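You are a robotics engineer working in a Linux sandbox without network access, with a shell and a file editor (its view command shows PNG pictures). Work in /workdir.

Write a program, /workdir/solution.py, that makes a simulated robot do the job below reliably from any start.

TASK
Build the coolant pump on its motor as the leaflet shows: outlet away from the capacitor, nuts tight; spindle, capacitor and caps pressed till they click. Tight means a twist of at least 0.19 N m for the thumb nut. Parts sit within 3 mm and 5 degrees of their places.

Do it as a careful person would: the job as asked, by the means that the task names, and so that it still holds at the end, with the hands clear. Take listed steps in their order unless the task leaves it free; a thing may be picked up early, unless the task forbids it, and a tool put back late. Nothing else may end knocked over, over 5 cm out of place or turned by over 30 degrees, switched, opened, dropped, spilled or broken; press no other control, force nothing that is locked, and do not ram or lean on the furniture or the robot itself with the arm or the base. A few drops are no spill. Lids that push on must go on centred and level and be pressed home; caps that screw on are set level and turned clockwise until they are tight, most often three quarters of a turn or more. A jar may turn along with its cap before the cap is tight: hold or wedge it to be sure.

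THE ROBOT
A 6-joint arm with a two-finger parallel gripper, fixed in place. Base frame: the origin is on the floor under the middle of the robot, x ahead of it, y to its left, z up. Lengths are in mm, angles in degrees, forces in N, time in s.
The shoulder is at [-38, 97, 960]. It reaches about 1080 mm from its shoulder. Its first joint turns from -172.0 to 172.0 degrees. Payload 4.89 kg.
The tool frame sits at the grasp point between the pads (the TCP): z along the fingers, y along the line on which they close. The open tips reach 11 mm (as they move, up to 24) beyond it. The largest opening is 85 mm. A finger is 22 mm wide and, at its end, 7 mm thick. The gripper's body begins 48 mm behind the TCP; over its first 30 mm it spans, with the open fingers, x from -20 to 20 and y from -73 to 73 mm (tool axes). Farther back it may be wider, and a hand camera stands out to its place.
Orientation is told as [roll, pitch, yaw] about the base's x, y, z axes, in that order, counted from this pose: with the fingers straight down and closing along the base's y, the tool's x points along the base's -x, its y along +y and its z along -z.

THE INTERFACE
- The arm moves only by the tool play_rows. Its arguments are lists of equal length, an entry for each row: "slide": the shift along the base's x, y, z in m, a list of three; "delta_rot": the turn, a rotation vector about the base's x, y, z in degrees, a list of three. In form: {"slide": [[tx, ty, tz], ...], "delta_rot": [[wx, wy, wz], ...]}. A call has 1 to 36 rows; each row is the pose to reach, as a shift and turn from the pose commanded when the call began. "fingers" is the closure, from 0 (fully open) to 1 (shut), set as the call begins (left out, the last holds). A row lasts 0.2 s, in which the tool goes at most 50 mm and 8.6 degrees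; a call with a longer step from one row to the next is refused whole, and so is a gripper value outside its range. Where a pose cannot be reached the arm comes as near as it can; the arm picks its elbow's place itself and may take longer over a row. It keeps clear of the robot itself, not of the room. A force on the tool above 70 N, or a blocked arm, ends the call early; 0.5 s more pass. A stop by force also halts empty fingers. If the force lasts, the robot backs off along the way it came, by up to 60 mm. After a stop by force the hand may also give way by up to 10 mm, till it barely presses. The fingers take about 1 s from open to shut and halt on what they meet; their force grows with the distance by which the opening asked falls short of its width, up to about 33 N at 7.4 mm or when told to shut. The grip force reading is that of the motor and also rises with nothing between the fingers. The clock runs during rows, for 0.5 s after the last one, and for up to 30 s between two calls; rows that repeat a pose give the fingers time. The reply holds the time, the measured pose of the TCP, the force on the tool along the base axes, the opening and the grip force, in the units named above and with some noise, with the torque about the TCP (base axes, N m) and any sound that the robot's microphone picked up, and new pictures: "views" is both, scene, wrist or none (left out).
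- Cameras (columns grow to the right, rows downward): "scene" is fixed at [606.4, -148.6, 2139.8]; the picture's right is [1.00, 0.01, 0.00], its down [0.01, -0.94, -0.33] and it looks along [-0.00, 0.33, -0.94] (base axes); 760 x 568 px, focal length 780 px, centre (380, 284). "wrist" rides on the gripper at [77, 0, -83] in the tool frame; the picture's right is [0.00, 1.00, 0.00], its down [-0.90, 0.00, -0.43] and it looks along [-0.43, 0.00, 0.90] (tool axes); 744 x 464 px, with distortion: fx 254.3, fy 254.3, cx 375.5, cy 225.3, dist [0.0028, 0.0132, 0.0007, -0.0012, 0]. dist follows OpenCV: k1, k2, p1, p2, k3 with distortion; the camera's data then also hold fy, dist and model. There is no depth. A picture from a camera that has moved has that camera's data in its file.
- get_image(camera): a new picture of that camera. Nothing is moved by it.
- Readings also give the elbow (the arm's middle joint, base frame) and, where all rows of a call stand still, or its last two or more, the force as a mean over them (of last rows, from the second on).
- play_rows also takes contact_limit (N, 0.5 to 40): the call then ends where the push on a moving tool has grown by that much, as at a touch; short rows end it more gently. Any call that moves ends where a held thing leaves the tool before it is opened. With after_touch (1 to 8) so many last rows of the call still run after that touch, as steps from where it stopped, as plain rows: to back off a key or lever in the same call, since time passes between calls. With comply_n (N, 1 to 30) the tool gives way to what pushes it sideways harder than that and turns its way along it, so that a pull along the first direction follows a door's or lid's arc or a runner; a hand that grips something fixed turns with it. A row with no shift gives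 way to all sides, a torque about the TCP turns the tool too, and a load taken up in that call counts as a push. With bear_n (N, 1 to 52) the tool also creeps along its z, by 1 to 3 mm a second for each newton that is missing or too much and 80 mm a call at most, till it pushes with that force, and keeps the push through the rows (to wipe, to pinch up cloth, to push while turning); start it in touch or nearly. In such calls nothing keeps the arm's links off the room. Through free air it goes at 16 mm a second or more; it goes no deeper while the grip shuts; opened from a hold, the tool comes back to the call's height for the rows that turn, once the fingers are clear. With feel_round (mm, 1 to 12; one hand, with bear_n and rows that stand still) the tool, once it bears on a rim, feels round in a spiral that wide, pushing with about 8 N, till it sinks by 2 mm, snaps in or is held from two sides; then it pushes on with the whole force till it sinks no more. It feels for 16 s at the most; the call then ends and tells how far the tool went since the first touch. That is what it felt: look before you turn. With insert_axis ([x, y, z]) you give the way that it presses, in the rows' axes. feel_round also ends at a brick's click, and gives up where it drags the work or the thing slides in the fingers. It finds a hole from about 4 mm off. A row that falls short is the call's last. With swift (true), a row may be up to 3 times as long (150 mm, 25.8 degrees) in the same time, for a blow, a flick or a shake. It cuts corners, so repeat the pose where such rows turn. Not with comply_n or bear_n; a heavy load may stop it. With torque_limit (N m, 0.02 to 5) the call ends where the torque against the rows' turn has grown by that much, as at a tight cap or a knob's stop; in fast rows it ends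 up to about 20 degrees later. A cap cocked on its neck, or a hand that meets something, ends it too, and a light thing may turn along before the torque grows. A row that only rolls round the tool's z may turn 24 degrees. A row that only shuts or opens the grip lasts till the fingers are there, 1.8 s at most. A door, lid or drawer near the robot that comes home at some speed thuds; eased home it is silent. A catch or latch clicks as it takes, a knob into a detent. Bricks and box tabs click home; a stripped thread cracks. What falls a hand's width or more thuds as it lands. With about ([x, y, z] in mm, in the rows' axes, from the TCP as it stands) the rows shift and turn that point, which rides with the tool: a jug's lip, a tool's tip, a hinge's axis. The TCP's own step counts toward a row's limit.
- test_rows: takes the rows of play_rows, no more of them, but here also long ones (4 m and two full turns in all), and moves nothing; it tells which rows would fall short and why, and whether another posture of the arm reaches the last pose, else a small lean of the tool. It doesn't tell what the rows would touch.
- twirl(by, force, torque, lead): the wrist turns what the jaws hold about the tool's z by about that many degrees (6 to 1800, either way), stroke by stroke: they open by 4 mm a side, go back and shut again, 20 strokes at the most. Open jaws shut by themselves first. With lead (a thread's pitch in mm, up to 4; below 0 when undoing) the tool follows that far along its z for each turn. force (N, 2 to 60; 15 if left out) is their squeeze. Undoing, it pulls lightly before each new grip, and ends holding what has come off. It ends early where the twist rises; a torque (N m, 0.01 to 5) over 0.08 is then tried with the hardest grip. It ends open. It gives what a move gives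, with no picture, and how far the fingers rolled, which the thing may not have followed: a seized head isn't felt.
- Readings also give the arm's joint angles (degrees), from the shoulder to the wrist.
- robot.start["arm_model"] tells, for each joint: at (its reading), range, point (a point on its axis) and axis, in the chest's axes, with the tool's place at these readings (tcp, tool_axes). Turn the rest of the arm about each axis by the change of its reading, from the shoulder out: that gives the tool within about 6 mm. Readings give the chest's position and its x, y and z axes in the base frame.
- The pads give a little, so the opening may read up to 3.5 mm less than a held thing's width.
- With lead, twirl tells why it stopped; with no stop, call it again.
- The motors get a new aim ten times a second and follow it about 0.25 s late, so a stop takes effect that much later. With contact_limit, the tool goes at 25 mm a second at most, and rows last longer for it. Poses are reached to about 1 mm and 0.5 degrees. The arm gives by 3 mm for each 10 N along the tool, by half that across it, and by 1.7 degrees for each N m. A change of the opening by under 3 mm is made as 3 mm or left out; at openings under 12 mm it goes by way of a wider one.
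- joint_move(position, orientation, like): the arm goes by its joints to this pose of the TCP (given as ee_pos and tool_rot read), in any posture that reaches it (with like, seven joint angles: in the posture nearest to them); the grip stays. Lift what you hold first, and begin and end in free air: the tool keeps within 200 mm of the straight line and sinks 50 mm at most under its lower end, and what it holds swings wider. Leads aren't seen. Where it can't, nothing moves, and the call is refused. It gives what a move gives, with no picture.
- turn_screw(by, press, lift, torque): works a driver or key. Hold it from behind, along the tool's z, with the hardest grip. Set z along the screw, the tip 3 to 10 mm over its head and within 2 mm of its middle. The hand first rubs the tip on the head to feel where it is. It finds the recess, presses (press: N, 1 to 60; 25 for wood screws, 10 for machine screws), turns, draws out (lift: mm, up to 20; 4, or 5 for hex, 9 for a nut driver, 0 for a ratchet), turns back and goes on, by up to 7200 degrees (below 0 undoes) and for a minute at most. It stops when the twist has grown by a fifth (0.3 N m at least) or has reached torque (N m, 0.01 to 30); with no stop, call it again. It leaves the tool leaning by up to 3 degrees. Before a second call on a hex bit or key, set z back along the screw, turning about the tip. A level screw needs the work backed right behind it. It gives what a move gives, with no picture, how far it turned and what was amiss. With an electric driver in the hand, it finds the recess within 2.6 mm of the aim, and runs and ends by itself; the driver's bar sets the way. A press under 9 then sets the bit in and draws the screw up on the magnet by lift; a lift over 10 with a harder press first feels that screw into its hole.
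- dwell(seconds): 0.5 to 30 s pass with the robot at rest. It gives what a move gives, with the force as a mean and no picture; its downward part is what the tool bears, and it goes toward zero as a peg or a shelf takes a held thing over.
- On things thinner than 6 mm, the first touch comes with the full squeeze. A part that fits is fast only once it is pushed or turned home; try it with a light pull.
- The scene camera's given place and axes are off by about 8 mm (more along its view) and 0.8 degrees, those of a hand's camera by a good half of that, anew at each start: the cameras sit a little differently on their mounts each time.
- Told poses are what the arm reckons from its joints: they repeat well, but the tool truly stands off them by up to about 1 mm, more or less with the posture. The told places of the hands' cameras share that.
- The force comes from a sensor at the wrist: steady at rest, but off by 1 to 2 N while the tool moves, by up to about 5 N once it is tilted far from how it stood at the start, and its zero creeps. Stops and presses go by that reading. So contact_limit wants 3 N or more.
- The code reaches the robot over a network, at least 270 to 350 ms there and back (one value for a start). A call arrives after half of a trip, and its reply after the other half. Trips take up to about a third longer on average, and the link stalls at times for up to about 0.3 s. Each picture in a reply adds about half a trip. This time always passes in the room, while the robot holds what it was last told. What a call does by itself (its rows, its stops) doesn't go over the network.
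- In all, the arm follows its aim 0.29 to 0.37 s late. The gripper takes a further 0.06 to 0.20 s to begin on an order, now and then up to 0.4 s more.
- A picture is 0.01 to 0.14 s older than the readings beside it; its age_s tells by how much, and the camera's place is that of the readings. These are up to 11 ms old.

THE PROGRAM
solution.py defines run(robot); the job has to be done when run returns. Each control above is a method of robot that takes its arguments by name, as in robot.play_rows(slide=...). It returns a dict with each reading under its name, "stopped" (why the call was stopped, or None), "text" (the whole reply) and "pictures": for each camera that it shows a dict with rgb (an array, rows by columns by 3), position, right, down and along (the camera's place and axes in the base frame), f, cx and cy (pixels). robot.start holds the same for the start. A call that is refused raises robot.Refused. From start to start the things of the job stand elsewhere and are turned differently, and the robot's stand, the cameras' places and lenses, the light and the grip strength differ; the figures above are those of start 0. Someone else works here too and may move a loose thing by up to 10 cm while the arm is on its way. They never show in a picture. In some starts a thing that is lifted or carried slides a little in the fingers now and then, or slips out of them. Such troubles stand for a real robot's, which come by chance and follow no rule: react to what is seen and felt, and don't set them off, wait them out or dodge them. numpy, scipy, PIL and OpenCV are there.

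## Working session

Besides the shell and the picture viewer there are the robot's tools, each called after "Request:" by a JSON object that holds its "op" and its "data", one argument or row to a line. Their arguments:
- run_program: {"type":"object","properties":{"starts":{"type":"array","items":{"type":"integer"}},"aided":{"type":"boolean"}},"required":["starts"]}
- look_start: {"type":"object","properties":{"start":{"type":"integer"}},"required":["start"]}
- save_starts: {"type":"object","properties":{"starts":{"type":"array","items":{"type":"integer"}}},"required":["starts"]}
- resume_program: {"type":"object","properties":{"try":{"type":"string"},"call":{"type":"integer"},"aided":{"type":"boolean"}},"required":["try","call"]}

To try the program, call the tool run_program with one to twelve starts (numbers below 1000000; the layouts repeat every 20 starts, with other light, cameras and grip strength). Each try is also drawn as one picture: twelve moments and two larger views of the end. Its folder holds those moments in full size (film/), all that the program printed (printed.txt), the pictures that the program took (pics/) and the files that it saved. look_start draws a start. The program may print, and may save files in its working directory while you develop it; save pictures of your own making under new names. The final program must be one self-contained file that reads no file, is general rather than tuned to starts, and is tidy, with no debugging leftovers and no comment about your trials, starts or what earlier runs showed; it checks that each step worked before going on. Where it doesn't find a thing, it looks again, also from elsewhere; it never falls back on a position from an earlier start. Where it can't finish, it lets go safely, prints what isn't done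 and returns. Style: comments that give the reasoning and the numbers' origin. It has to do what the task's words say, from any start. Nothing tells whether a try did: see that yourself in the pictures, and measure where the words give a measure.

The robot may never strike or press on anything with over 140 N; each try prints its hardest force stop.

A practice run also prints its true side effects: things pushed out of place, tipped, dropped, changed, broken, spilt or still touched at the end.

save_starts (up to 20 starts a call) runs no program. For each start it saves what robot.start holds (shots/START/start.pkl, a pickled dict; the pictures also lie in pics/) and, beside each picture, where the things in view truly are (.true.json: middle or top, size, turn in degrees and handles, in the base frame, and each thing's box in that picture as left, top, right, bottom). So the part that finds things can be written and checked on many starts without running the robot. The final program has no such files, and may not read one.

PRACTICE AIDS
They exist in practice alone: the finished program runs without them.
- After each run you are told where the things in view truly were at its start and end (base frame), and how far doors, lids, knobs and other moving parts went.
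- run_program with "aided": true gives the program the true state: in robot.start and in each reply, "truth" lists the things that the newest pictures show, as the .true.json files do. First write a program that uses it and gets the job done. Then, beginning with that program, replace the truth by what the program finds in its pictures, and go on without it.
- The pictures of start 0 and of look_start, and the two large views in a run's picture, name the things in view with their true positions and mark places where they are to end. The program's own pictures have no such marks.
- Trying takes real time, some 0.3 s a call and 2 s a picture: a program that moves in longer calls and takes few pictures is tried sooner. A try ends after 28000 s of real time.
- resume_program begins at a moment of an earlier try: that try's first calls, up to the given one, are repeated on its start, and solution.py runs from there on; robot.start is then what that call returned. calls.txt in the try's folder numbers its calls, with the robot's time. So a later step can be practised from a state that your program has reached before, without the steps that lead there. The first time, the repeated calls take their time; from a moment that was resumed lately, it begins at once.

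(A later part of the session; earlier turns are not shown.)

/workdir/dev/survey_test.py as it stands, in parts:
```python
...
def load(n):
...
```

```bash
cd /workdir; cat src/e_bench.py
```

```text
# ---------------------------------------------------------------------------
# What stands where on the bench
# ---------------------------------------------------------------------------

SURVEY_HEIGHT = BENCH + 310     # of the TCP; the leaflet, the tallest thing, is 265 mm high
# Directions about 20 degrees apart in which a loose part's axis may point; refine does the rest.
AXES = [np.sin(np.radians(tilt)) * level(azimuth) + np.cos(np.radians(tilt)) * Z
        for tilt, count in ((0, 1), (180, 1), (90, 24), (28, 9), (53, 14), (73, 16), (107, 16), (127, 14), (152, 9))
        for azimuth in np.arange(count) * 360 / count]


def resting(shape, T, place):
    """The pose with T's orientation whose middle is over that place and whose lowest point is at its height."""
    T = pose(T[:3, :3], 0)
    return moved(T, place - np.r_[apply(T, shape.middle)[:2], apply(T, shape.hull)[:, 2].min()])


def nearest_views(views, place, others, count):
    """The views that see that place from nearest by."""
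    probe = place + grid((-8, 8), (-8, 8), (0,))
    good = [view for view in views if view.shows(probe).all() and angle(view.eye - place, Z) < 65
            and not any(other.hides(probe, view.eye).all() for other in others)]
    return sorted(good, key=lambda view: norm(view.eye - place))[:count]


def own_colour(shape, T, views, others):
    """The share of the shape in the pictures that has its colour. Grey parts have black on them too."""
    seen = []
    for view in views:
        if shape.colour == RED:         # thin rings: the middle of the wall counts
            ring = shape.solids[0]
            P = apply(T, ring.circle((ring.radius + ring.bore) / 2, (ring.z0 + ring.z1) / 2, 24)[0])
            u, v = view.project(P[view.shows(P)]).round().astype(int).T
            seen.append(view.colours[v, u])
        else:
            seen.append(view.colours[grown(view.outline(shape.solids, T), -1) & view.free(others)])
    seen = np.concatenate(seen)
    return float(np.mean((seen == shape.colour) | (seen == DARK) & (shape.colour == GREY))) if len(seen) else 1.0


def suspects(colour, area, thickness):
    """The parts that a patch of that colour, area and half width can be. The casing covers 6500 square mm,
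    the can 2600, the impeller and the capacitor 1400 each, a cap 600, a nut 500 and the spindle 350."""
    if thickness > 55 or (area > 4500 and colour != DARK):
        return []
    if colour == RED:
        return [WASHER, SEAL]
    if colour == YELLOW:
        return [NUT, CAP] * bool(thickness < 21) + [CAN] * bool(area > 800)
    if area > 3000 and colour == DARK:
        return [CASING]
    return [IMPELLER, CAPACITOR] * bool(area > 300) + [SPINDLE] * bool(thickness < 7)


class Bench:
    def __init__(self):
        self.outline = None         # of the mat
        self.pump = self.kit = self.leaflet = None
        self.boards, self.parts = [], []
        self.wanted = []            # the shapes of the parts that are not yet on the pump

    @property
    def large(self):
        return [thing for thing in (self.pump, self.leaflet) if thing] + self.boards

    def others(self, *but):
        return [thing for thing in self.large + self.parts if thing not in but]

    def inside(self, xy):
        """How far the point lies inside the edge of the mat; as long as that is not seen, it may be anywhere."""
        return 0.0 if self.outline is None else cv2.pointPolygonTest(self.outline, (float(xy[0]), float(xy[1])), True)

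    def on_plan(self, plan):
        """The cells of the plan that lie on the mat."""
        return filled((plan.count,) * 2, (self.outline[:, 0] - plan.corner) / plan.cell)

    def heights(self, xy):
        """The heights at which the lowest point of a part at that place may be: on the mat or on a plate."""
        gaps = [thing.distance([np.r_[xy[:2], BENCH + 5]])[0] for thing in self.boards + [self.pump]]
        return BENCH + (np.linspace(0, BOARD, 4) if min(gaps) < 35 else np.zeros(1))

    # -- the large things --

    def find_mat(self, views):
        plan = Plan((0, 0), 1500, 8)
        weights = [plan.weight(view, view.free(), BENCH) for view in views]
        mat = sum(w * plan.lay(view, view.colours == MAT, BENCH) for view, w in zip(views, weights))
        labels, _ = ndimage.label(grown(grown(mat > 0.5 * sum(weights) + 1e-3, -1), 2))
        sizes = np.bincount(labels.ravel(), minlength=2)[1:]
        if sizes.max() * plan.cell ** 2 > 100 ** 2:
            cells = np.isin(labels, 1 + np.nonzero(sizes > 0.15 * sizes.max())[0])
            self.outline = cv2.convexHull(plan.xy[grown(cells, -1)].astype(np.float32))

    def whole(self):
        """Centre and half width of a square that holds the mat."""
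        low, high = self.outline.min(0)[0], self.outline.max(0)[0]
        return (low + high) / 2, float((high - low).max() / 2)

    def find_large(self, shape, views, centre, half, others, yaws=range(0, 360, 4), reach=6):
        """The best fit of a large thing in that square, as (share, pose)."""
        found = sweep(shape, views, [view.free(others) for view in views], centre, half, yaws)
        tried, fits = [], []
        for _, T in found:
            if len(tried) < 5 and all(angle(T[:3, 0], A[:3, 0]) > 30 or norm(T[:3, 3] - A[:3, 3]) > 40 for A in tried):
                tried.append(T)
                near = sorted(views, key=lambda view: norm(view.eye - T[:3, 3]))[:5]
                T = refine(shape, T, near, (6, 6, 0, 0, 0, 3), (reach, 0.7 * reach, 3, 2, 1.5), others=others)
                fits.append((*match(shape, T, near, others), T))
        share, _, T = max(fits, key=lambda fit: fit[0] * (fit[1] > -np.inf))
        return share, T

    def find_pump(self, shape, views):
        share, T = self.find_large(shape, views, *self.whole(), [])
        if share < 0.25:
            raise Trouble("the motor is not seen")
        self.pump = Thing(shape, T, 1.0)

    def follow_pump(self, views, least=0.45):
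        """Refine where the pump stands. Someone may have moved it by 100 mm, so it is sought that far."""
        pump, others = self.pump, self.others(self.pump)
        T = refine(pump.shape, pump.pose, views, (4, 4, 0, 0, 0, 2), (5, 4, 3, 2, 1.5, 1.5), others=others)
        share, _ = match(pump.shape, T, views, others)
        if share < least:
            share, T = self.find_large(pump.shape, views, T[:3, 3], 130, [], heading(T[:3, 0]) + span(60, 3))
            T[2, 3] = pump.pose[2, 3]
        if share < least:
            raise Trouble("the pump is not where it was")
        pump.pose, pump.share = T, share

    def find_boards(self, views):
        self.boards, self.kit = [], None
        for shape in (KIT_BOARD, BARE_BOARD):
            share, T = self.find_large(shape, views, *self.whole(), self.large)
            if share > 0.3:
                self.boards.append(Thing(shape, T, 1.0))
                self.kit = self.boards[-1] if shape is KIT_BOARD else self.kit

    def find_leaflet(self, views, base):
        """Its foot is the one long straight border of the mat that is left, away from the bench's own edges."""
        self.leaflet = None
        centre, half = self.whole()
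        plan = Plan(centre, half, 16)
        inner = plan.xy[grown(self.on_plan(plan), -3)]
        inner = np.c_[inner, np.full(len(inner), BENCH)]
        masks = []
        for view in views:
            ahead = inner[apply(inverse(view.camera), inner)[:, 2] > 50]
            masks.append(filled(view.lens.frame.shape, view.project(ahead)) & view.free(self.large))
        facing = heading(centre - base[:2]) - 90
        _, T = sweep(LEAFLET, views, masks, centre, half, facing + span(60, 1.5))[0]
        self.leaflet = Thing(LEAFLET, refine(LEAFLET, T, views, (0, 4, 0, 0, 0, 1), frame=T[:3, :3]), 4.0)

    # -- the loose parts --

    def fit(self, shape, T, views, others, heights):
        """Refine a part's pose; gives it as a thing that knows how well it fits. Wrong colours count against
        it, and so does a lowest point that is more than 2 mm off the heights at which it may rest."""
        T = refine(shape, T, views, (4, 4, 4, 10, 10, 10), others=others)
        if shape.colour == RED and lean(T) > 90:        # the washers and the seal are the same both ways up
            T = T @ shift(z=shape.height) @ turn(180 * X)
        # What stands flat stands exactly flat; the pictures tell the lean only to about 0.8 mm at the rim.
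        flat = Z * np.sign(T[2, 2])
        if np.radians(angle(T[:3, 2], flat)) * shape.radius < (1.5 if shape.colour == RED else 0.8):
            middle = apply(T, shape.middle)
            T = shift(*middle) @ swing(T[:3, 2], flat) @ shift(*-middle) @ T
            T = refine(shape, T, views, (2, 2, 2, 0, 0, 2), (2, 1.5, 1.5), others=others)
        thing = Thing(shape, T, 1.0 if views[0].eye[2] < SURVEY_HEIGHT else 3.0)
        thing.share, thing.evidence = match(shape, T, views, others)
        astray = np.abs(apply(T, shape.hull)[:, 2].min() - heights).min()
        colour = own_colour(shape, T, views, [other for other in others if other not in self.boards])
        thing.evidence -= shape.radius * len(views) * (6 * max(0.85 - colour, 0) + max(astray - 1 - thing.doubt, 0))
        return thing

    def identify(self, shapes, xy, views, guess=None, half=14):
        """Which of the shapes lies at that place, and how? None if none of them fits.
        guess is a thing that is thought to be there, perhaps raised on a post."""
        place, others = np.r_[xy[:2], BENCH], self.others(guess)
        views = nearest_views(views, place + 18 * Z, others, 3)
        if not views:
            return None
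        others = [other for other in others if any(other.may_hide(place, 90, view.eye) for view in views)]
        step = (views[0].eye[2] - BENCH) / 170          # about a pixel and a half
        heights, found = self.heights(xy), []
        wide, narrow = (grid(span(h, step), span(h, step), zs) for h, zs in ((half, heights - BENCH),
                                                                            (3 * step, (-2, 0, 2))))
        for shape in shapes:
            turns = [along(axis, 0) for axis in AXES] if shape.is_round else [turn(a * Z) for a in range(0, 360, 6)]
            poses = [T for _, T in search(shape, [resting(shape, T, place) for T in turns], wide, views[:2], others)]
            if not shape.is_round:
                # The casing's four lugs look alike, and it leans by up to 10 degrees on the edge of a board.
                leans = [0 * Z] + [9 * level(a) for a in range(0, 360, 45)]
                poses = [T @ shift(z=35) @ turn(quarter * Z) @ turn(w) @ shift(z=-35)
                         for T in poses[:2] for quarter in (0, 90, 180, 270) for w in leans]
            best = search(shape, poses[:12 if shape.is_round else None], narrow, views, others)
            found += [self.fit(shape, T, views, others, heights) for _, T in best[:5]]
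        if guess:
            _, T = search(guess.shape, [guess.pose], grid(span(7, step / 2), span(7, step / 2), (0,)), views, others)[0]
            foot = apply(guess.pose, guess.shape.hull)[:, 2].min()
            found.append(self.fit(guess.shape, T, views, others, np.r_[heights, foot]))
        thing = max(found, key=lambda thing: thing.evidence)
        return thing if thing.evidence > 0 else None

    def find_stock(self, views):
        """The small parts that stand in their places on the parts board. The spindle, white on grey, hardly shows
        from afar, so it is taken to be there until a close look says otherwise."""
        for shape, place in STOCK if self.kit else ():
            if shape in self.wanted:
                guess = Thing(shape, self.kit.pose @ shift(*place), 2.0)
                near = nearest_views(views, guess.middle, self.others(), 3)
                if shape is SPINDLE or near and any(own_colour(shape, moved(guess.pose, d), near, ()) > 0.25
                                                    for d in grid((-2, 0, 2), (-2, 0, 2), (0,))):
                    self.parts.append(guess)

    def unexplained(self, views, plan):
        """For each cell, whether most views show something on it that is not known, and the votes for its colour."""
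        votes, total = np.zeros((5, plan.count, plan.count)), 1e-3
        raised = np.zeros((plan.count, plan.count), bool)
        cells = np.c_[plan.xy.reshape(-1, 2), np.full(plan.count ** 2, BENCH + 5)]
        for board in self.boards:
            raised |= (distance_to(board.shape.solids[:1], board.pose, cells) < 0).reshape(raised.shape)
        for view in views:
            free = view.free([thing for thing in self.others() if thing not in self.boards])
            colours = view.colours.copy()
            for board in self.boards:
                free &= ~grown(view.outline(board.shape.solids[1:], board.pose), 3)
                # On a grey board, a grey part shows only by its edges.
                face = view.outline([Box(board.shape.solids[0].low + BOARD * Z, board.shape.solids[0].high)], board.pose)
                edgy = grown(grown((view.edge_maps.max(0) > 130) & grown(face, -5), 4), -5)
                colours[grown(view.outline(board.shape.solids[:1], board.pose), 3) & (colours == GREY) & ~edgy] = MAT
            for z, cells in ((BENCH + 2, ~raised), (BENCH + BOARD + 2, raised)):
                weight = plan.weight(view, free, z) * cells
                total = total + weight
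                votes += [weight * plan.lay(view, colours == k, z) for k in range(5)]
        return votes[1:].sum(0) > 0.7 * total, votes

    def find_parts(self, views, centre, half):
        """Add whatever else lies in that square. What fits no part is kept as something to stay clear of."""
        plan = Plan(centre, half, 2.0)
        marked, votes = self.unexplained(views, plan)
        marked &= grown(self.on_plan(plan), -4)

        def explain(thing, margin):
            xy = plan.xy[marked]
            heights = np.arange(5, 60, 10) if thing in self.parts else (5,)
            marked[marked] = np.min([thing.distance(np.c_[xy, np.full(len(xy), BENCH + z)]) for z in heights], 0) > margin

        for thing in self.others(*self.boards):
            explain(thing, 4)
        for _ in range(40):
            labels, _ = ndimage.label(marked, np.ones((3, 3)))
            sizes = np.bincount(labels.ravel(), minlength=2)[1:] * plan.cell ** 2
            if sizes.max() < 70:
                break
            blob = labels == 1 + sizes.argmax()
            depth = ndimage.distance_transform_edt(blob) * plan.cell
            colour = 1 + int(votes[1:, blob & (depth >= 0.5 * depth.max())].sum(1).argmax())
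            around = np.linalg.norm(plan.xy - plan.xy[np.unravel_index(depth.argmax(), depth.shape)], axis=2)
            patch = blob & (around < max(3 * depth.max(), 20 if colour == YELLOW else 62))
            shapes = [shape for shape in suspects(colour, patch.sum() * plan.cell ** 2, depth.max())
                      if shape in self.wanted]
            middle = plan.xy[patch & (around < 30) if CASING in shapes else patch].mean(0)
            thing = self.identify(shapes, middle, views) if shapes else None
            if thing:
                self.parts.append(thing)
                explain(thing, 3 + thing.shape.height / 5)      # the taller a thing, the more its patch is smeared
                marked &= around > 5
            else:
                if depth.max() > 7:
                    (x, y), radius = cv2.minEnclosingCircle(plan.xy[patch].astype(np.float32))
                    shape = Shape("something", [Ring(radius, 0, min(2 * radius, 65))], colour)
                    self.parts.append(Thing(shape, shift(x, y, BENCH)))
                marked &= ~patch
```

```bash
cd /workdir; cat src/f_arm.py src/g_scout.py
```

```text
# ---------------------------------------------------------------------------
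# The arm
# ---------------------------------------------------------------------------

DOWN = np.diag([-1.0, 1.0, -1.0, 1.0])      # the tool's axes at roll, pitch and yaw 0
OPEN = 85.0


class Trouble(Exception):
    """A step did not work; it may be tried again."""


def pointing_down(yaw, place=(0, 0, 0)):
    return shift(*place) @ turn(yaw * Z) @ DOWN


def lean_and_yaw(T):
    """Splits the tool's orientation into a lean (a level rotation vector) after a yaw."""
    swing = unit(np.cross(-Z, T[:3, 2])) * angle(-Z, T[:3, 2])
    return swing, heading(-(turn(-swing) @ T)[:3, 0])


class Kinematics:
    """The arm's joints, to tell beforehand what it reaches and where its links will be."""

    def __init__(self, start):
        model = start["arm_model"]
        chest = pose(np.array(start["chest axes"]).T, start["chest position"])
        self.real = [i for i, axis in enumerate(model["axis"]) if norm(axis) > 0.5]
        self.points = apply(chest, model["point"])[self.real]
        self.axes = unit(np.array(model["axis"])[self.real] @ chest[:3, :3].T)
        self.zero = np.array(model["at"], float)[self.real]
        self.tool = chest @ pose(np.array(model["tool_axes"]).T, model["tcp"])
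        # With the upper arm leaning back by over 17 degrees, or the elbow bent by over 157, the arm meets the robot's
        # body. The model is good to 6 mm, which a nearly straight elbow turns into 14 degrees.
        self.limits = np.array(model["range"], float)[self.real] + (6, -6)
        self.limits[1, 0], self.limits[2] = -14.5, (15.0, 154.0)

    def forward(self, q):
        T, points, axes = np.eye(4), [], []
        for point, axis, change in zip(self.points, self.axes, q - self.zero):
            points.append(T[:3, :3] @ point + T[:3, 3])
            axes.append(T[:3, :3] @ axis)
            step = turn(axis * change)
            step[:3, 3] = point - step[:3, :3] @ point
            T = T @ step
        return T @ self.tool, np.array(points), np.array(axes)

    def solve(self, T, q=None, leeway=0.0):
        """Joint angles for the pose, near q or else in the arm's working posture; None if one of them is out of
        its range by more than the leeway."""
        free = q is None
        if free:
            first = self.zero[0] + wrap(heading(T[:3, 3] - self.points[0]) - heading(self.tool[:3, 3] - self.points[0]))
            q = np.array([first, 30.0, 80.0, 110.0, 90.0, wrap(first - lean_and_yaw(T)[1])])
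        for _ in range(25):
            now, points, axes = self.forward(q)
            error = np.r_[T[:3, 3] - now[:3, 3], 300 * cv2.Rodrigues(T[:3, :3] @ now[:3, :3].T)[0].ravel()]
            if norm(error) < 0.3:
                q = np.r_[q[:5], wrap(q[5]) if free else q[5]]
                return q if np.all((q >= self.limits[:, 0] - leeway) & (q <= self.limits[:, 1] + leeway)) else None
            J = np.c_[np.cross(axes, now[:3, 3] - points), 300 * axes].T
            step = np.degrees(np.linalg.solve(J.T @ J + 25 * np.eye(6), J.T @ error))
            q = q + step * min(1.0, 25 / np.abs(step).max())
        return None

    def links(self, q):
        """Centres and radii of balls that hold the forearm, the three wrist joints and the gripper's base."""
        T, points, _ = self.forward(q)
        base, wrist = apply(T, [(0, 0, -112), (0, 0, -242)])
        chain = [(base, wrist, 42, 1.2), (wrist, points[4], 50, 1.25), (points[4], points[3], 50, 1.2),
                 (points[3], points[2], 52, 0.8)]
        balls = [(a + k * (b - a), radius) for a, b, radius, beyond in chain for k in np.linspace(0, beyond, 8)]
        return np.array([c for c, _ in balls]), np.array([r for _, r in balls], float)


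class Arm:
    """Plays rows. They count from the pose that was last commanded, so that pose is kept here as aim."""

    def __init__(self, robot):
        self.robot, self.reply = robot, robot.start
        self.kinematics = Kinematics(robot.start)
        self.aim = self.pose
        self.clicks = 0

    @property
    def pose(self):
        rotation = Rotation.from_euler("xyz", self.reply["tool_rot"], degrees=True).as_matrix()
        return pose(rotation, self.reply["ee_pos"]) @ DOWN

    @property
    def width(self):
        return float(self.reply["gripper_width"])

    @property
    def force(self):
        return np.array(self.reply.get("mean force", self.reply["wrist_force"]), float)

    @property
    def joints(self):
        return np.array(self.reply["joint angles"], float)[self.kinematics.real]

    def reaches(self, T):
        return self.kinematics.solve(T) is not None

    def outward(self, place):
        """The level way from the first joint's axis to that place."""
        return (place - self.kinematics.points[0]) * (1, 1, 0)

    def within_reach(self, T):
        """The pose, brought towards the middle of the arm's reach (600 mm out) by as much as it takes."""
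        out = self.outward(T[:3, 3])
        way = unit(out) * np.sign(600 - norm(out))
        return next((P for P in (moved(T, d * way) for d in range(0, 200, 10)) if self.reaches(P)), T)

    def call(self, control, **arguments):
        """Any control; the aim is then taken to be where the tool is. Gives the reason of a stop, or ""."""
        self.reply = getattr(self.robot, control)(**arguments)
        self.aim = self.pose
        heard = [line for line in self.reply["text"].splitlines() if line.startswith("heard")]
        self.clicks += any("snap" in line or "click" in line for line in heard)
        if "left the tool" in (self.reply["stopped"] or ""):
            raise Trouble("the part slipped out of the fingers")
        return self.reply["stopped"] or ""

    def play(self, poses, **options):
        """One call of rows. True if a touch ended it."""
        start = self.aim
        stop = self.call("play_rows", slide=[((T - start)[:3, 3] / 1000).tolist() for T in poses],
                         delta_rot=[turn_between(start, T).tolist() for T in poses], **options)
        if "as much as was asked" in stop:
            # The commanded pose stays on the rows' line, at the point that the tool got to.
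            line = [blend(A, B, k) for A, B in zip([start] + poses, poses) for k in np.linspace(0, 1, 30)]
            self.aim = min(line, key=lambda T: norm((T - self.pose)[:3, 3]) + norm(turn_between(T, self.pose)))
            return True
        if stop or "out of reach" in self.reply["text"]:
            raise Trouble("the arm did not get there: " + (stop or "out of reach"))
        self.aim = poses[-1]
        return False

    def follow(self, poses, last=None, **options):
        """Any number of rows, ending at rest, with the further options last for the last call. True at a touch."""
        poses = list(poses) + [poses[-1]] * 2
        while poses:
            # A call has 36 rows at most, and a rotation vector tells no more than half a turn.
            turned = np.cumsum([norm(turn_between(A, B)) for A, B in zip([self.aim] + poses, poses[:36])])
            count = int(np.sum(turned < 170))
            rows, poses = poses[:count], poses[count:]
            if self.play(rows, **options, **({} if poses else last or {})):
                return True
        return False

    def slide(self, T, step=10.0, **options):
        """Go straight to the pose in rows of so many mm."""
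        count = int(np.ceil(max(norm((T - self.aim)[:3, 3]) / step, norm(turn_between(self.aim, T)) / 4, 1)))
        return self.follow([blend(self.aim, T, (k + 1) / count) for k in range(count)], **options)

    def rise(self, mm, **options):
        self.slide(self.within_reach(moved(self.aim, mm * Z)), **options)

    def settle(self, T):
        """Go to a pose close by, in free air. The arm keeps within 0.6 mm of its aim; beyond that the aim as
        reckoned here has drifted, and is set right."""
        for _ in range(2):
            self.slide(T, 3.0)
            if norm((self.pose - T)[:3, 3]) < 0.8 and norm(turn_between(self.pose, T)) < 0.4:
                return
            self.aim = blend(self.aim, self.pose, 0.8)
        self.slide(T, 3.0)

    def set_fingers(self, width, **options):
        self.play([self.aim] * 3, fingers=float(np.clip(1 - width / OPEN, 0, 1)), **options)

    def route(self, corners):
        """Eased rows from corner to corner, as a list of legs of (pose, joints); None if it leaves the reach.
        The tool turns the way round that keeps the last joint in its range."""
        q, legs = self.joints, []
        for A, B in zip(corners, corners[1:]):
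            goal = self.kinematics.solve(B)
            if goal is None:
                return None
            (lean_a, yaw_a), (lean_b, yaw_b) = lean_and_yaw(A), lean_and_yaw(B)
            about = (goal[0] - goal[5]) - (q[0] - q[5])
            spin, way = about + wrap(yaw_b - yaw_a - about), (B - A)[:3, 3]
            # Easing makes the longest row 1.57 times the mean one; rows may go 50 mm and 8.6 degrees.
            nearest = min(norm(self.outward(A[:3, 3])), norm(self.outward(B[:3, 3])), 480)
            count = int(np.ceil(max(norm(way) / 27, (abs(spin) + norm(lean_b - lean_a)) / 5.2, 2)))
            legs.append([])
            for k in (1 - np.cos(np.pi * np.arange(1, count + 1) / count)) / 2:
                out = self.outward(A[:3, 3] + k * way)
                place = A[:3, 3] + k * way + unit(out) * max(nearest - norm(out), 0)       # round the robot's body
                T = moved(turn(lean_a + k * (lean_b - lean_a)) @ pointing_down(yaw_a + k * spin), place)
                q = self.kinematics.solve(T, q, leeway=3.0)
                if q is None:
                    return None
                legs[-1].append((T, q))
        return legs


# ---------------------------------------------------------------------------
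# Moving about over the bench and looking at it
# ---------------------------------------------------------------------------

COMFORT = 12.0                  # a gap beyond which more room is of no use


def gaps(points, room, things):
    """How near the points come to the bench and to each solid of the things, less the room that they need."""
    found = [(points[:, 2] - room).min() - BENCH]
    for thing in things:
        near = np.linalg.norm(points - thing.middle, axis=1) - room < thing.shape.radius + 2 * COMFORT
        if near.any():
            local = apply(inverse(thing.pose), points[near])
            found += [(solid.distance(local) - room[near]).min() - thing.doubt for solid in thing.shape.solids]
    return np.array(found)


def crowding(found):
    return float(np.sum(np.maximum(1 - found / COMFORT, 0) ** 2))


class Scout:
    """Moves the hand in free air, and keeps the picture of the bench up to date."""

    def __init__(self, robot):
        self.arm, self.bench = Arm(robot), Bench()
        self.lens = Lens(robot.start["pictures"]["wrist"])
        self.base = self.arm.kinematics.points[0] * (1, 1, 0)
        self.held = None            # the part in the hand; its pose is in the tool frame

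    def facing(self, place):
        """The yaw at which the last joint is in the middle of its range, and the camera on the robot's side."""
        return heading(place - self.base)

    def body(self, T, width, joints=None, loaded=True):
        """Points on the hand at pose T, on the links behind it and on what it holds, and the room that each needs."""
        points, room = hand_points(round(width))
        pieces = [(apply(T, points), room)]
        if joints is not None:
            pieces.append(self.arm.kinematics.links(joints))
        if self.held and loaded:
            pieces.append((apply(T @ self.held.pose, self.held.shape.hull), np.zeros(len(self.held.shape.hull))))
        return np.vstack([p for p, _ in pieces]), np.concatenate([room for _, room in pieces])

    def clearance(self, T, width, things, loaded=True):
        """The gaps round the arm with the tool at T; one far below 0 if it does not reach there."""
        joints = self.arm.kinematics.solve(T)
        return np.array([-1e3]) if joints is None else gaps(*self.body(T, width, joints, loaded), things)

    @property
    def ceiling(self):
        """The level above which nothing is met that someone could have moved into the way."""
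        return BENCH + self.bench.pump.shape.height + 20 if self.bench.leaflet else SURVEY_HEIGHT - 30

    def lowest(self, T):
        return self.body(T, self.arm.width)[0][:, 2].min()

    def goto(self, T, **last):
        """Go to a pose in free air: straight if it is near, else up, over everything and down.
        Under the ceiling the hand goes slowly and stops at a touch."""
        arm, start, things = self.arm, self.arm.aim, self.bench.others()
        over = max(self.ceiling + P[2, 3] - self.lowest(P) for P in (start, T))
        ways = [[start, T]] if norm((T - start)[:2, 3]) < 130 and norm(turn_between(start, T)) < 20 else []
        ways += [[start, *(arm.within_reach(moved(P, max(over + more - P[2, 3], 0) * Z)) for P in (start, T)), T]
                 for more in (2, 50, 100)]
        for corners in ways:
            legs = arm.route([A for A, B in zip(corners, corners[1:]) if norm(A - B) > 0.01] + [T])
            if legs is not None:
                # The first 25 mm lead away from whatever the hand has just been working on.
                rows = [(P, q) for leg in legs for P, q in leg if norm((P - start)[:3, 3]) > 25]
                if all(gaps(*self.body(P, arm.width, q), things).min() > 2 for P, q in rows):
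                    break
        else:
            raise Trouble("there is no clear way for the arm")
        fast, slow = [], []
        for P in (P for leg in legs for P, _ in leg):
            before = fast[-1] if fast else start
            rising = not slow and (P - before)[2, 3] > norm((P - before)[:2, 3]) - 1e-6 and P[2, 3] < over
            (fast if not slow and (rising or self.lowest(P) > self.ceiling - 15) else slow).append(P)
        if fast or not slow:
            arm.follow(fast or [T], last=None if slow else last)
        if slow and arm.follow(slow, last=last, contact_limit=8):
            raise Trouble("the hand touched something on its way")

    def view(self):
        """The picture that came with the last reply."""
        view = View(self.arm.reply, self.lens)
        if self.held:
            view.held = Thing(self.held.shape, view.tool @ self.held.pose)
        return view

    def look(self, T):
        self.goto(T, views="wrist")
        return self.view()

    def tour(self, radii):
        """Pictures from stations some 22 degrees apart on two arcs, wherever the mat is under them."""
        first = self.facing(self.arm.aim[:3, 3])
        stations = [pointing_down(a, self.base + radius * level(a) + SURVEY_HEIGHT * Z)
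                    for a in first + span(110, 22) for radius in radii]
        stations, views = [T for T in stations if self.arm.reaches(T)], []
        while True:
            useful = [k for k, T in enumerate(stations) if self.bench.inside(T[:3, 3]) > -50]
            if not useful:
                return views
            views.append(self.look(stations.pop(min(useful, key=lambda k: norm(stations[k] - self.arm.aim)))))
            if self.bench.outline is None:
                self.lens.balance(views[-1:])
            self.bench.find_mat(views)

    def calibrate(self):
        """Fit the camera's mount together with the motor's pose, from six sides of it."""
        pump = self.bench.pump
        for _ in range(3):
            over = apply(pump.pose, (FLANGE + 105) * Z)
            self.bench.follow_pump([self.look(pointing_down(self.facing(over), over + 40 * Z))], least=0.2)
            over = apply(pump.pose, (FLANGE + 105) * Z)
            poses = [shift(*over) @ turn((self.facing(over) + yaw) * Z) @ turn(tilt * Y) @ DOWN
                     for yaw, tilt in ((-95, 0), (-35, -25), (10, 25), (55, -25), (115, 0), (10, 0))]
            views = [self.look(T) for T in poses if self.clearance(T, OPEN, self.bench.large).min() > COMFORT]
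            T = refine(pump.shape, pump.pose, views, (8, 8, 2, 0, 0, 3), (12, 10, 8, 6, 4, 3, 2, 1.5, 1.5),
                       calibrate=True)
            # Each picture has to agree, or the motor was moved between two of them.
            if len(views) > 3 and min(match(pump.shape, T, [view])[0] for view in views) > 0.4:
                pump.pose = T
                return
            self.lens.mount = NOMINAL_MOUNT.copy()
        raise Trouble("the camera could not be calibrated on the motor")

    def survey(self, radii=(480, 720)):
        """Find everything anew."""
        bench, first = self.bench, self.bench.pump is None
        views = self.tour(radii)
        if bench.outline is None:
            raise Trouble("the bench is not seen")
        height = BENCH if first else bench.pump.pose[2, 3]
        bench.boards, bench.parts = [], []
        bench.find_pump(MOTOR if first else bench.pump.shape, views)
        bench.pump.pose[2, 3] = height
        bench.find_boards(views)
        bench.find_leaflet(views, self.base)
        if np.allclose(self.lens.mount, NOMINAL_MOUNT):
            self.calibrate()
            bench.find_boards(views)
            bench.find_leaflet(views, self.base)
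        bench.find_stock(views)
        bench.find_parts(views, *bench.whole())

    def close_views(self, thing):
        """Three pictures of a thing from as near as there is room for: two from the sides, one from above it."""
        things, top = self.bench.others(), np.r_[thing.middle[:2], apply(thing.pose, thing.shape.hull)[:, 2].max()]
        probe, choices = apply(thing.pose, thing.shape.hull[::7]), []
        for height, yaw in itertools.product(np.array((35, 70, 120, 180)) + thing.shape.radius, span(150, 30)):
            cost = height / 60 + abs(yaw) / 200
            if cost < min((c for c, _ in choices), default=np.inf):
                poses = []
                for offset in ((-35, -55, -height), (-35, 55, -height), (0, 0, -height)):
                    wish = pointing_down(self.facing(top) + yaw, top) @ shift(*offset)
                    poses.append(self.arm.within_reach(wish))
                    eye = (poses[-1] @ self.lens.mount)[:3, 3]
                    hidden = np.any([other.hides(probe, eye) for other in things if other is not thing], 0)
                    gap = self.clearance(poses[-1], self.arm.width, things).min()
                    cost += norm(wish - poses[-1]) / 60 + 3 * np.mean(hidden) + 100 * (gap < COMFORT)
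                choices.append((cost, poses))
        return [self.look(T) for T in min(choices, key=lambda choice: choice[0])[1]]
```

```bash
cd /workdir; cat build.py dev/rec.py dev/d_survey.py dev/survey_test.py dev/close_test.py dev/tools.py; cat solution.py | head -30; ls runs
```

```text
import glob,sys
s=''.join(open(f).read() for f in sorted(glob.glob('/workdir/src/*.py')))
open('/workdir/core.py','w').write(s)
if len(sys.argv)>1:
    extra='' if sys.argv[1]=='final' else open(sys.argv[1]).read()
    open('/workdir/solution.py','w').write((s+extra).rstrip()+'\n')
"""dev: records every reply that has a picture; prints truth comparisons."""
import pickle,time,copy
import numpy as np
np.set_printoptions(precision=1,suppress=True,linewidth=170)
class Rec:
    def __init__(s,robot,n=0):
        s.robot=robot; s.start=robot.start; s.Refused=robot.Refused; s.shots=[]; s.n=n; s.tag=''; s.truth=robot.start.get('truth'); s.wall=0
    def __getattr__(s,name):
        f=getattr(s.robot,name)
        def g(**kw):
            t=time.time(); r=f(**kw); s.n+=1; s.wall+=time.time()-t
            if r.get('pictures'): s.shots.append((s.tag,s.n,r)); s.truth=r.get('truth')
            return r
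        return g
    def save(s,name='shots.pkl'): pickle.dump(s.shots,open(name,'wb'))
import sys; sys.path.insert(0,'/workdir')
from dev.rec import *
def run(robot):
    rec=Rec(robot); s=Scout(rec); t=time.time()
    s.bench.find_parts=lambda *a:None
    try:
        rec.tag='survey'; s.survey(); print('survey',len(rec.shots),'t',s.arm.reply['t'],'real',round(time.time()-t),round(rec.wall),s.bench.pump.pose[:3,3],heading(s.bench.pump.pose[:3,0]))
        th={}
        for _,_,r in rec.shots:
            for x in r['truth']: th[x['name'],tuple(np.round(np.array(x['centre'])/4))]=x
        names={'magnet can':CAN,'ceramic spindle':SPINDLE,'thrust washer':WASHER,'magnet impeller':IMPELLER,'casing seal':SEAL,'pump casing':CASING,'thumb nut':NUT,'port cap':CAP,'motor capacitor':CAPACITOR}
        P=[]
        for x in th.values():
            sh=names.get(x['name'])
            if sh:
                T=shift(*x['centre'])@turn(x['yaw']*Z)@shift(*-sh.middle)@shift(-17.5*(sh is CASING))
                P.append(Thing(sh,T,25 if x['tilt']>20 and sh is CAPACITOR else 5)); P[-1].x=x
        s.bench.parts=P
        seen=set()
        for p in sorted(P,key=lambda p:heading(p.middle)):
            if p.x['tilt']>3 or (p.shape not in seen and (hash(tuple(p.x['centre']))%3==0)):
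                seen.add(p.shape); rec.tag=('close',p.shape.name,p.x['centre']); s.close_views(p)
        print('t',s.arm.reply['t'],'real',round(time.time()-t),round(rec.wall),'pics',len(rec.shots),'calls',rec.n)
    finally:
        rec.save(); pickle.dump(dict(mount=s.lens.mount,gains=s.lens.gains,pump=s.bench.pump and s.bench.pump.pose),open('lens.pkl','wb'))
from dev.tools import *
import glob,json,time
np.set_printoptions(precision=1,suppress=True,linewidth=160)
NAMES={'magnet can':CAN,'ceramic spindle':SPINDLE,'thrust washer':WASHER,'magnet impeller':IMPELLER,'casing seal':SEAL,'pump casing':CASING,'thumb nut':NUT,'port cap':CAP,'motor capacitor':CAPACITOR}
def mid(p): return apply(p.pose,p.shape.middle+((17.5,0,0) if p.shape is CASING else 0))
def compare(parts,th):
    out=[]; used=set()
    for t in th:
        sh=NAMES.get(t['name'])
        if sh is None: continue
        p=min(parts,key=lambda p:norm(mid(p)[:2]-t['centre'][:2])); d=norm(mid(p)-t['centre'])
        if d>20: out.append(f"MISSING {t['name']} {t['centre']} {t['tilt']}"); continue
        used.add(id(p))
        if p.shape is not sh or d>3 or abs(lean(p.pose)-t['tilt'])>8: out.append(f"{t['name']} {t['centre']} tilt {t['tilt']} -> {p.shape.name} d={d:.1f} lean {lean(p.pose):.0f} share {p.share:.2f} ev {p.evidence:.0f}")
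    out+=[f"extra {p.shape.name} {p.middle} r={p.shape.radius:.0f} {p.share:.2f} {p.evidence:.0f}" for p in parts if id(p) not in used]
    return out
def topdown(V,b,label=''):
    plan=Plan((500,450),650,2.6)
    W=[plan.weight(v,v.free(),745)**4 for v in V]; im=(sum(plan.lay(v,v.image,745)*w[...,None] for v,w in zip(V,W))/(sum(W)+1e-12)[...,None])[:,:,::-1].clip(0,255).astype('u1').copy()
    px=lambda P:((P[:,:2]-plan.corner)/plan.cell).round().astype('i4')
    cv2.polylines(im,[px(b.outline[:,0])],True,(255,255,0),1)
    for t in b.others():
        for s in t.shape.solids[:3]: cv2.polylines(im,[cv2.convexHull(px(apply(t.pose,s.corners())))],True,(255,0,255) if t.shape.name!='something' else (0,0,255),1)
    im=im[::-1].copy(); cv2.putText(im,str(label),(3,14),0,.5,(0,0,255),1); return im
def load(n):
    f=[f for f in glob.glob(f'runs/02[012]_start{n}')][0]
    S=pickle.load(open(f+'/shots.pkl','rb')); L=pickle.load(open(f+'/lens.pkl','rb'))
    lens=Lens(S[0][2]['pictures']['wrist']); lens.mount=L['mount']; lens.gains=L['gains']
    V=[View(r,lens) for t,_,r in S if t=='survey' and r['ee_pos'][2]>1040]
    b=Bench(); b.pump=Thing(MOTOR,L['pump'],1); 
    try: b.outline,bs,lf=pickle.load(open(f+'/large.pkl','rb')); b.boards=[Thing({KIT_BOARD.name:KIT_BOARD,BARE_BOARD.name:BARE_BOARD}[k],T,1.) for k,T in bs]; b.kit=b.boards[0]; b.leaflet=Thing(LEAFLET,lf,4.)
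    except FileNotFoundError:
        b.find_mat(V); b.find_boards(V); b.find_leaflet(V,np.array([60,0])); pickle.dump((b.outline,[(x.shape.name,x.pose) for x in b.boards],b.leaflet.pose),open(f+'/large.pkl','wb'))
    th=json.load(open(f'shots/{n}/pics/000_scene.true.json'))['things']
    for _,_,r in S:
        for t in r['truth']:
            if not any(u['name']==t['name'] and norm(np.array(u['centre'])-t['centre'])<5 for u in th): th.append(t)
    return S,lens,V,b,th
ALL=[n for n in range(20) if n!=12]
def one(n):
    cv2.setNumThreads(1)
    S,lens,V,b,th=load(n); t=time.time(); b.wanted=[CAN,SPINDLE,WASHER,IMPELLER,WASHER,SEAL,CASING]+[NUT]*4+[CAP]*2+[CAPACITOR]
    b.find_stock(V); b.find_parts(V,*b.whole())
    return f"{n} {time.time()-t:.0f}s\n"+'\n'.join('    '+x for x in compare(b.parts,th)),topdown(V,b,n)
if __name__=='__main__':
    import multiprocessing as mp
    ims=[]
    with mp.Pool(2) as P:
        for s,im in P.imap(one,[int(a) for a in sys.argv[1:]] or ALL): print(s,flush=True); ims.append(im)
    sheet(ims[:12],cols=min(4,len(ims)))
    if ims[12:]: sheet(ims[12:],'/workdir/v/b.png',cols=4)
from dev.survey_test import *
import multiprocessing as mp
def groups(S,lens):
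    G={}
    for t,_,r in S:
        if t!='survey': G.setdefault((t[1],tuple(t[2])),[]).append(r)
    return [(k,[View(r,lens) for r in v]) for k,v in G.items()]
def f(n):
    cv2.setNumThreads(1)
    S,lens,V,b,th=load(n); out=[]; ims=[]
    for (name,c),W in groups(S,lens):
        sh=NAMES[[k for k,v in NAMES.items() if v.name==name][0]]; t=[t for t in th if tuple(t['centre'])==c][0]; t0=time.time()
        xy=np.array(c[:2])+(2,-2)-(17.5*level(t['yaw'])[:2] if sh is CASING else 0)
        if sh in (WASHER,SEAL,SPINDLE): p=b.identify([sh],xy,W,Thing(sh,shift(*xy,c[2])@shift(*-sh.middle)),half=8)
        else: p=b.identify([NUT,CAP] if sh in (NUT,CAP) else [sh],xy,W,half=8)
        if p is None: out.append(f'{n} {name} {c} tilt {t["tilt"]} NONE'); ims.append(crop(W[-1],c,sh.radius*1.3,160,label=f'{n} none')); continue
        cl=np.concatenate([v.colours[grown(v.outline(sh.solids,p.pose),-1)&v.free([b.pump])] for v in W])
        out.append(f"{name:13} {n:2} tilt {t['tilt']:3} lean {lean(p.pose):5.1f} {'' if p.shape is sh else 'WRONG '+p.shape.name} d={mid(p)-c} low {apply(p.pose,sh.hull)[:,2].min():.1f} sh {p.share:.2f} ev {p.evidence:.0f} col {(np.bincount(cl,minlength=5)*100//len(cl))} {time.time()-t0:.1f}s")
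        ims.append(crop(W[0],p.middle,sh.radius*1.3,160,[(p.shape.solids,p.pose)],label=f'{n} {t["tilt"]}'))
    return out,ims
if __name__=='__main__':
    O=[];I=[]
    with mp.Pool(2) as P:
        for o,i in P.imap(f,[int(a) for a in sys.argv[1:]] or ALL): O+=o; I+=i
    k=sorted(range(len(O)),key=lambda i:O[i]); open('v/close.txt','w').write('\n'.join(O[i] for i in k)); pickle.dump([I[i] for i in k],open('v/close.pkl','wb'))
    print('\n'.join(O[i] for i in k if 'NONE' in O[i] or 'WRONG' in O[i] or O[i].startswith(('casing','seal','spindle','thrust')) or abs(float(O[i][21:25])-float(O[i][31:37]))>1.9))
import sys,pickle; sys.path.insert(0,'/workdir')
from core import *
def crop(v,c,rad,size=380,models=(),gamma=1,label='',rgb=None):
    d=np.array(c)-v.eye; z=unit(d); x=v.camera[:3,0]; x=-unit(x-z*(z@x)); y=np.cross(z,x)
    k=rad/norm(d)/(size/2); g=(np.arange(size)-size/2)*k
    r=z+g[None,:,None]*x+g[:,None,None]*y
    uv=v.project(v.eye+r*100).astype('f4')
    im=cv2.remap(v.image if rgb is None else rgb,uv[...,0],uv[...,1],cv2.INTER_CUBIC)[:,:,::-1]
    im=(255*(np.clip(im,0,255)/255.)**gamma).astype('u1').copy()
    for solids,T in models:
        P,_=visible_edges(solids,T,v,1.5); W=apply(T,P)-v.eye
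        for a,b in zip(W@x/(W@z)/k+size/2,W@y/(W@z)/k+size/2): cv2.circle(im,(int(round(a*8)),int(round(b*8))),8,(255,0,255),-1,cv2.LINE_AA,3)
    cv2.putText(im,str(label),(3,14),0,.45,(0,0,255),1); return im
def sheet(ims,name='/workdir/v/a.png',cols=4):
    ims=list(ims)
    while len(ims)%cols: ims.append(ims[0]*0)
    cv2.imwrite(name,np.vstack([np.hstack(ims[i:i+cols]) for i in range(0,len(ims),cols)]))
def fitdims(make,dims,T,views,free,posefree=(0,1,2,5),reaches=(6,4,3,2,1.5,1.5,1.5),lens=None,pitch=1.5,verbose=True):
    """offline: fit dims + pose (+mount)"""
    dims=dict(dims)
    for reach in reaches:
        n=len(free)+len(posefree)+(6 if lens else 0); H=np.eye(n)*.05; g=np.zeros(n); tot=[]
        for v in views:
            def pts(dm):
                eye=apply(inverse(T),v.eye); base=make(dims); cur=make(dm); out=[]
                for s0,s1 in zip(base,cur):
                    for a,b in zip(s0.edges(eye,pitch),s1.edges(eye,pitch)): out.append(b if len(a[0])==len(b[0]) else a)
                return np.vstack([p for p,_ in out]),np.vstack([t for _,t in out])
            P,Tn=pts(dims); W=apply(T,P); keep=v.shows(W)&~hidden_by(make(dims),T,W,v.eye)
            if keep.sum()<5: continue
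            uv=v.project(W[keep]); nr=unit(v.project(apply(T,P+.1*Tn)[keep])-uv)[:,::-1]*(1,-1)
            off,st=find_edges(v,uv,nr,reach); J=[];e=1e-3
            for k in free:
                J.append(((v.project(apply(T,pts({**dims,k:dims[k]+e})[0][keep]))-uv)*nr).sum(1)/e)
            def D(k):
                x=np.zeros(6);x[k]=e; return shift(*x[:3])@turn(x[3:])
            for k in posefree: J.append(((v.project(apply(T@D(k),P[keep]))-uv)*nr).sum(1)/e)
            if lens:
                for k in range(6): J.append(((lens.pixels(apply(inverse(v.camera@D(k)),W[keep]))-uv)*nr).sum(1)/e)
            J=np.array(J).T; w=st/(1+(off/(reach*.4))**2); H+=J.T@(J*w[:,None]); g+=J.T@(w*off); tot.append((np.average(np.abs(off),weights=w+1e-9).round(2),(st*np.exp(-off**2/2)).mean().round(2)))
        x=np.linalg.solve(H,g)
        for k,d in zip(free,x): dims[k]+=d
        y=np.zeros(6); y[list(posefree)]=x[len(free):len(free)+len(posefree)]; T=T@shift(*y[:3])@turn(y[3:])
        if lens: lens.mount=lens.mount@shift(*x[-6:-3])@turn(x[-3:])
    if verbose: print({k:round(float(dims[k]),2) for k in free},T[:3,3].round(2),round(heading(T[:3,0]),2),round(lean(T),2),[(float(a),float(b)) for a,b in tot])
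    return dims,T
def mount(x): return shift(*x[:3])@pose(turn(x[3:])[:3,:3]@NOMINAL_MOUNT[:3,:3],NOMINAL_MOUNT[:3,3])
def unmount(M): return np.r_[M[:3,3]-NOMINAL_MOUNT[:3,3],turn_between(NOMINAL_MOUNT,M)].round(2)
import functools
import itertools

import cv2
import numpy as np
from scipy import ndimage
from scipy.spatial.transform import Rotation


# ---------------------------------------------------------------------------
# Poses (4 x 4 matrices, mm) and solids
# ---------------------------------------------------------------------------

X, Y, Z = np.eye(3)


def unit(v):
    v = np.asarray(v, float)
    return v / np.maximum(np.linalg.norm(v, axis=-1, keepdims=True), 1e-12)


def norm(v):
    return float(np.linalg.norm(v))


def pose(rotation, place):
    T = np.eye(4)
    T[:3, :3], T[:3, 3] = rotation, place
    return T

002_start0
003_start0
004_start5
005_start20
005_start21
005_start22
005_start23
005_start24
005_start25
005_start26
005_start27
005_start28
005_start29
007_start0
008_start0
009_start0
010_start0
011_start0
012_start0
013_start0
014_start0
015_start0
016_start0
017_start0
018_start0
019_start0
020_start0
021_start1
021_start10
021_start2
021_start3
021_start4
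021_start5
021_start6
021_start7
021_start8
021_start9
022_start11
022_start12
022_start13
022_start14
022_start15
022_start16
022_start17
022_start18
022_start19
023_start12
```

```bash
cd /workdir; ls start0/pics; head -c 2500 all_truth.txt; python3 - <<'E'
import json
d=json.load(open('shots/0/pics/000_scene.true.json'))
print(json.dumps(d)[:2500])
E
```

```text
000_scene.json
000_scene.png
000_wrist.json
000_wrist.png
--- 0 [236.6, 368.4, 1035.0] [0.0, 0.0, 0.0] [-0.0, 0.1, 960.0] [ 606.4 -148.6 2139.8] 254.3 (464, 744, 3) (568, 760, 3)
   pump motor [582.0, 394.0, 816.0] [185.0, 150.0, 153.0] -45.0 0 [740.0, 893.0] 
   magnet can [450.0, 734.0, 760.0] [58.0, 58.0, 40.0] -134.0 0 [740.0, 780.0] 
   thrust washer [371.0, 475.0, 761.0] [18.0, 18.0, 3.0] -38.0 0 [760.0, 763.0] 
   magnet impeller [521.0, 524.0, 758.0] [42.0, 42.0, 36.0] -145.0 0 [740.0, 776.0] 
   thrust washer [323.0, 512.0, 761.0] [18.0, 18.0, 3.0] -38.0 0 [760.0, 763.0] 
   casing seal [371.0, 646.0, 762.0] [58.0, 58.0, 4.0] -38.0 0 [760.0, 763.0] 
   pump casing [927.0, 164.0, 787.0] [125.0, 90.0, 74.0] 47.0 0 [750.0, 824.0] 
   ceramic spindle [407.0, 522.0, 782.0] [11.0, 11.0, 57.0] -38.0 0 [754.0, 811.0] 
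   thumb nut [804.0, 344.0, 752.0] [25.0, 25.0, 15.0] -142.0 90 [737.0, 767.0] 
   thumb nut [453.0, 264.0, 747.0] [25.0, 25.0, 15.0] -2.0 0 [740.0, 755.0] 
   thumb nut [694.0, 33.0, 747.0] [25.0, 25.0, 15.0] -13.0 0 [740.0, 755.0] 
   thumb nut [734.0, 430.0, 747.0] [25.0, 25.0, 15.0] 30.0 0 [740.0, 755.0] 
   port cap [818.0, 49.0, 754.0] [28.0, 28.0, 16.0] -108.0 33 [737.0, 772.0] 
   port cap [605.0, 236.0, 748.0] [28.0, 28.0, 16.0] -39.0 0 [740.0, 756.0] 
   motor capacitor [193.0, 552.0, 752.0] [25.0, 25.0, 58.0] -81.0 90 [740.0, 765.0] 
   parts board [369.0, 571.0, 761.0] [200.0, 220.0, 42.0] -38.0 0 [740.0, 782.0] 
--- 1 [426.1, 226.9, 1120.1] [0.0, -0.1, 0.0] [0.1, -0.0, 960.0] [ 102.8  293.3 1804.4] 254.3 (464, 744, 3) (568, 760, 3)
   pump motor [518.0, 434.0, 816.0] [185.0, 150.0, 153.0] 54.0 0 [740.0, 893.0] 
   magnet can [129.0, 619.0, 760.0] [58.0, 58.0, 40.0] -46.0 0 [740.0, 780.0] 
   thrust washer [258.0, 470.0, 761.0] [18.0, 18.0, 3.0] -45.0 0 [760.0, 763.0] 
   magnet impeller [225.0, 370.0, 758.0] [42.0, 42.0, 36.0] -87.0 0 [740.0, 776.0] 
   thrust washer [216.0, 513.0, 761.0] [18.0, 18.0, 3.0] -45.0 0 [760.0, 763.0] 
   casing seal [279.0, 640.0, 762.0] [58.0, 58.0, 4.0] -45.0 0 [760.0, 763.0] 
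   pump casing [449.0, 218.0, 781.0] [125.0, 90.0, 74.0] 171.0 10 [734.0, 828.0] 
   ceramic spindle [301.0, 513.0, 782.0] [11.0, 11.0, 57.0] -45.0 0 [754.0, 811.0] 
   thumb nut [321.0, 378.0, 747.0] [25.0, 25.0, 15.0] 81.0 0 [740.0, 755.0] 
   thumb nut [597.0, 144.0, 757.0] [25.0, 25.0, 15.0] 88.0 0 [750.0, 765.0] 
   thumb nut [779.0, 348.0, 747.0] [25.0, 25.0, 15.0] 36.0 0 [740.0, 755.0] 
   thumb nut [262.0, 316.0, 747.0] [25.0, 25.0, 15.0] -18.0 0 [740.0, 755.0] 
   port cap {"time_s": 0.0, "things": [{"name": "pump motor", "centre": [582.0, 394.0, 816.0], "size": [185.0, 150.0, 153.0], "yaw": -45.0, "tilt": 0, "foot_top_z": [740.0, 893.0], "box": [309, 197, 430, 311]}, {"name": "magnet can", "centre": [450.0, 734.0, 760.0], "size": [58.0, 58.0, 40.0], "yaw": -134.0, "tilt": 0, "foot_top_z": [740.0, 780.0], "box": [291, 76, 320, 105]}, {"name": "thrust washer", "centre": [371.0, 475.0, 761.0], "size": [18.0, 18.0, 3.0], "yaw": -38.0, "tilt": 0, "foot_top_z": [760.0, 763.0], "box": [254, 204, 264, 213]}, {"name": "magnet impeller", "centre": [521.0, 524.0, 758.0], "size": [42.0, 42.0, 36.0], "yaw": -145.0, "tilt": 0, "foot_top_z": [740.0, 776.0], "box": [327, 174, 349, 198]}, {"name": "thrust washer", "centre": [323.0, 512.0, 761.0], "size": [18.0, 18.0, 3.0], "yaw": -38.0, "tilt": 0, "foot_top_z": [760.0, 763.0], "box": [231, 186, 240, 195]}, {"name": "casing seal", "centre": [371.0, 646.0, 762.0], "size": [58.0, 58.0, 4.0], "yaw": -38.0, "tilt": 0, "foot_top_z": [760.0, 763.0], "box": [250, 117, 279, 143]}, {"name": "pump casing", "centre": [927.0, 164.0, 787.0], "size": [125.0, 90.0, 74.0], "yaw": 47.0, "tilt": 0, "foot_top_z": [750.0, 824.0], "box": [518, 336, 592, 413]}, {"name": "ceramic spindle", "centre": [407.0, 522.0, 782.0], "size": [11.0, 11.0, 57.0], "yaw":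 -38.0, "tilt": 0, "foot_top_z": [754.0, 811.0], "box": [275, 174, 282, 189]}, {"name": "thumb nut", "centre": [804.0, 344.0, 752.0], "size": [25.0, 25.0, 15.0], "yaw": -142.0, "tilt": 90, "foot_top_z": [737.0, 767.0], "box": [478, 270, 492, 283]}, {"name": "thumb nut", "centre": [453.0, 264.0, 747.0], "size": [25.0, 25.0, 15.0], "yaw": -2.0, "tilt": 0, "foot_top_z": [740.0, 755.0], "box": [290, 309, 304, 323]}, {"name": "thumb nut", "centre": [694.0, 33.0, 747.0], "size": [25.0, 25.0, 15.0], "yaw": -13.0, "tilt": 0, "foot_top_z": [740.0, 755.0], "box": [421, 437, 436, 452]}, {"name": "thumb nut", "centre": [734.0, 430.0, 747.0], "size": [25.0, 25.0, 15.0], "yaw": 30.0, "tilt": 0, "foot_top_z": [740.0, 755.0], "box": [441, 228, 455, 242]}, {"name": "port cap", "centre": [818.0, 49.0, 754.0], "size": [28.0, 28.0, 16.0], "yaw": -108.0, "tilt": 33, "foot_top_z": [737.0, 772.0], "box": [491, 427, 509, 445]}, {"name": "port cap", "centre": [605.0, 236.0, 748.0], "size": [28.0, 28.0, 16.0], "yaw": -39.0, "tilt": 0, "foot_top_z": [740.0, 756.0], "box": [372, 324, 387, 341]}, {"name": "motor capacitor", "centre": [193.0, 552.0, 752.0], "size": [25.0, 25.0, 58.0], "yaw": 
```

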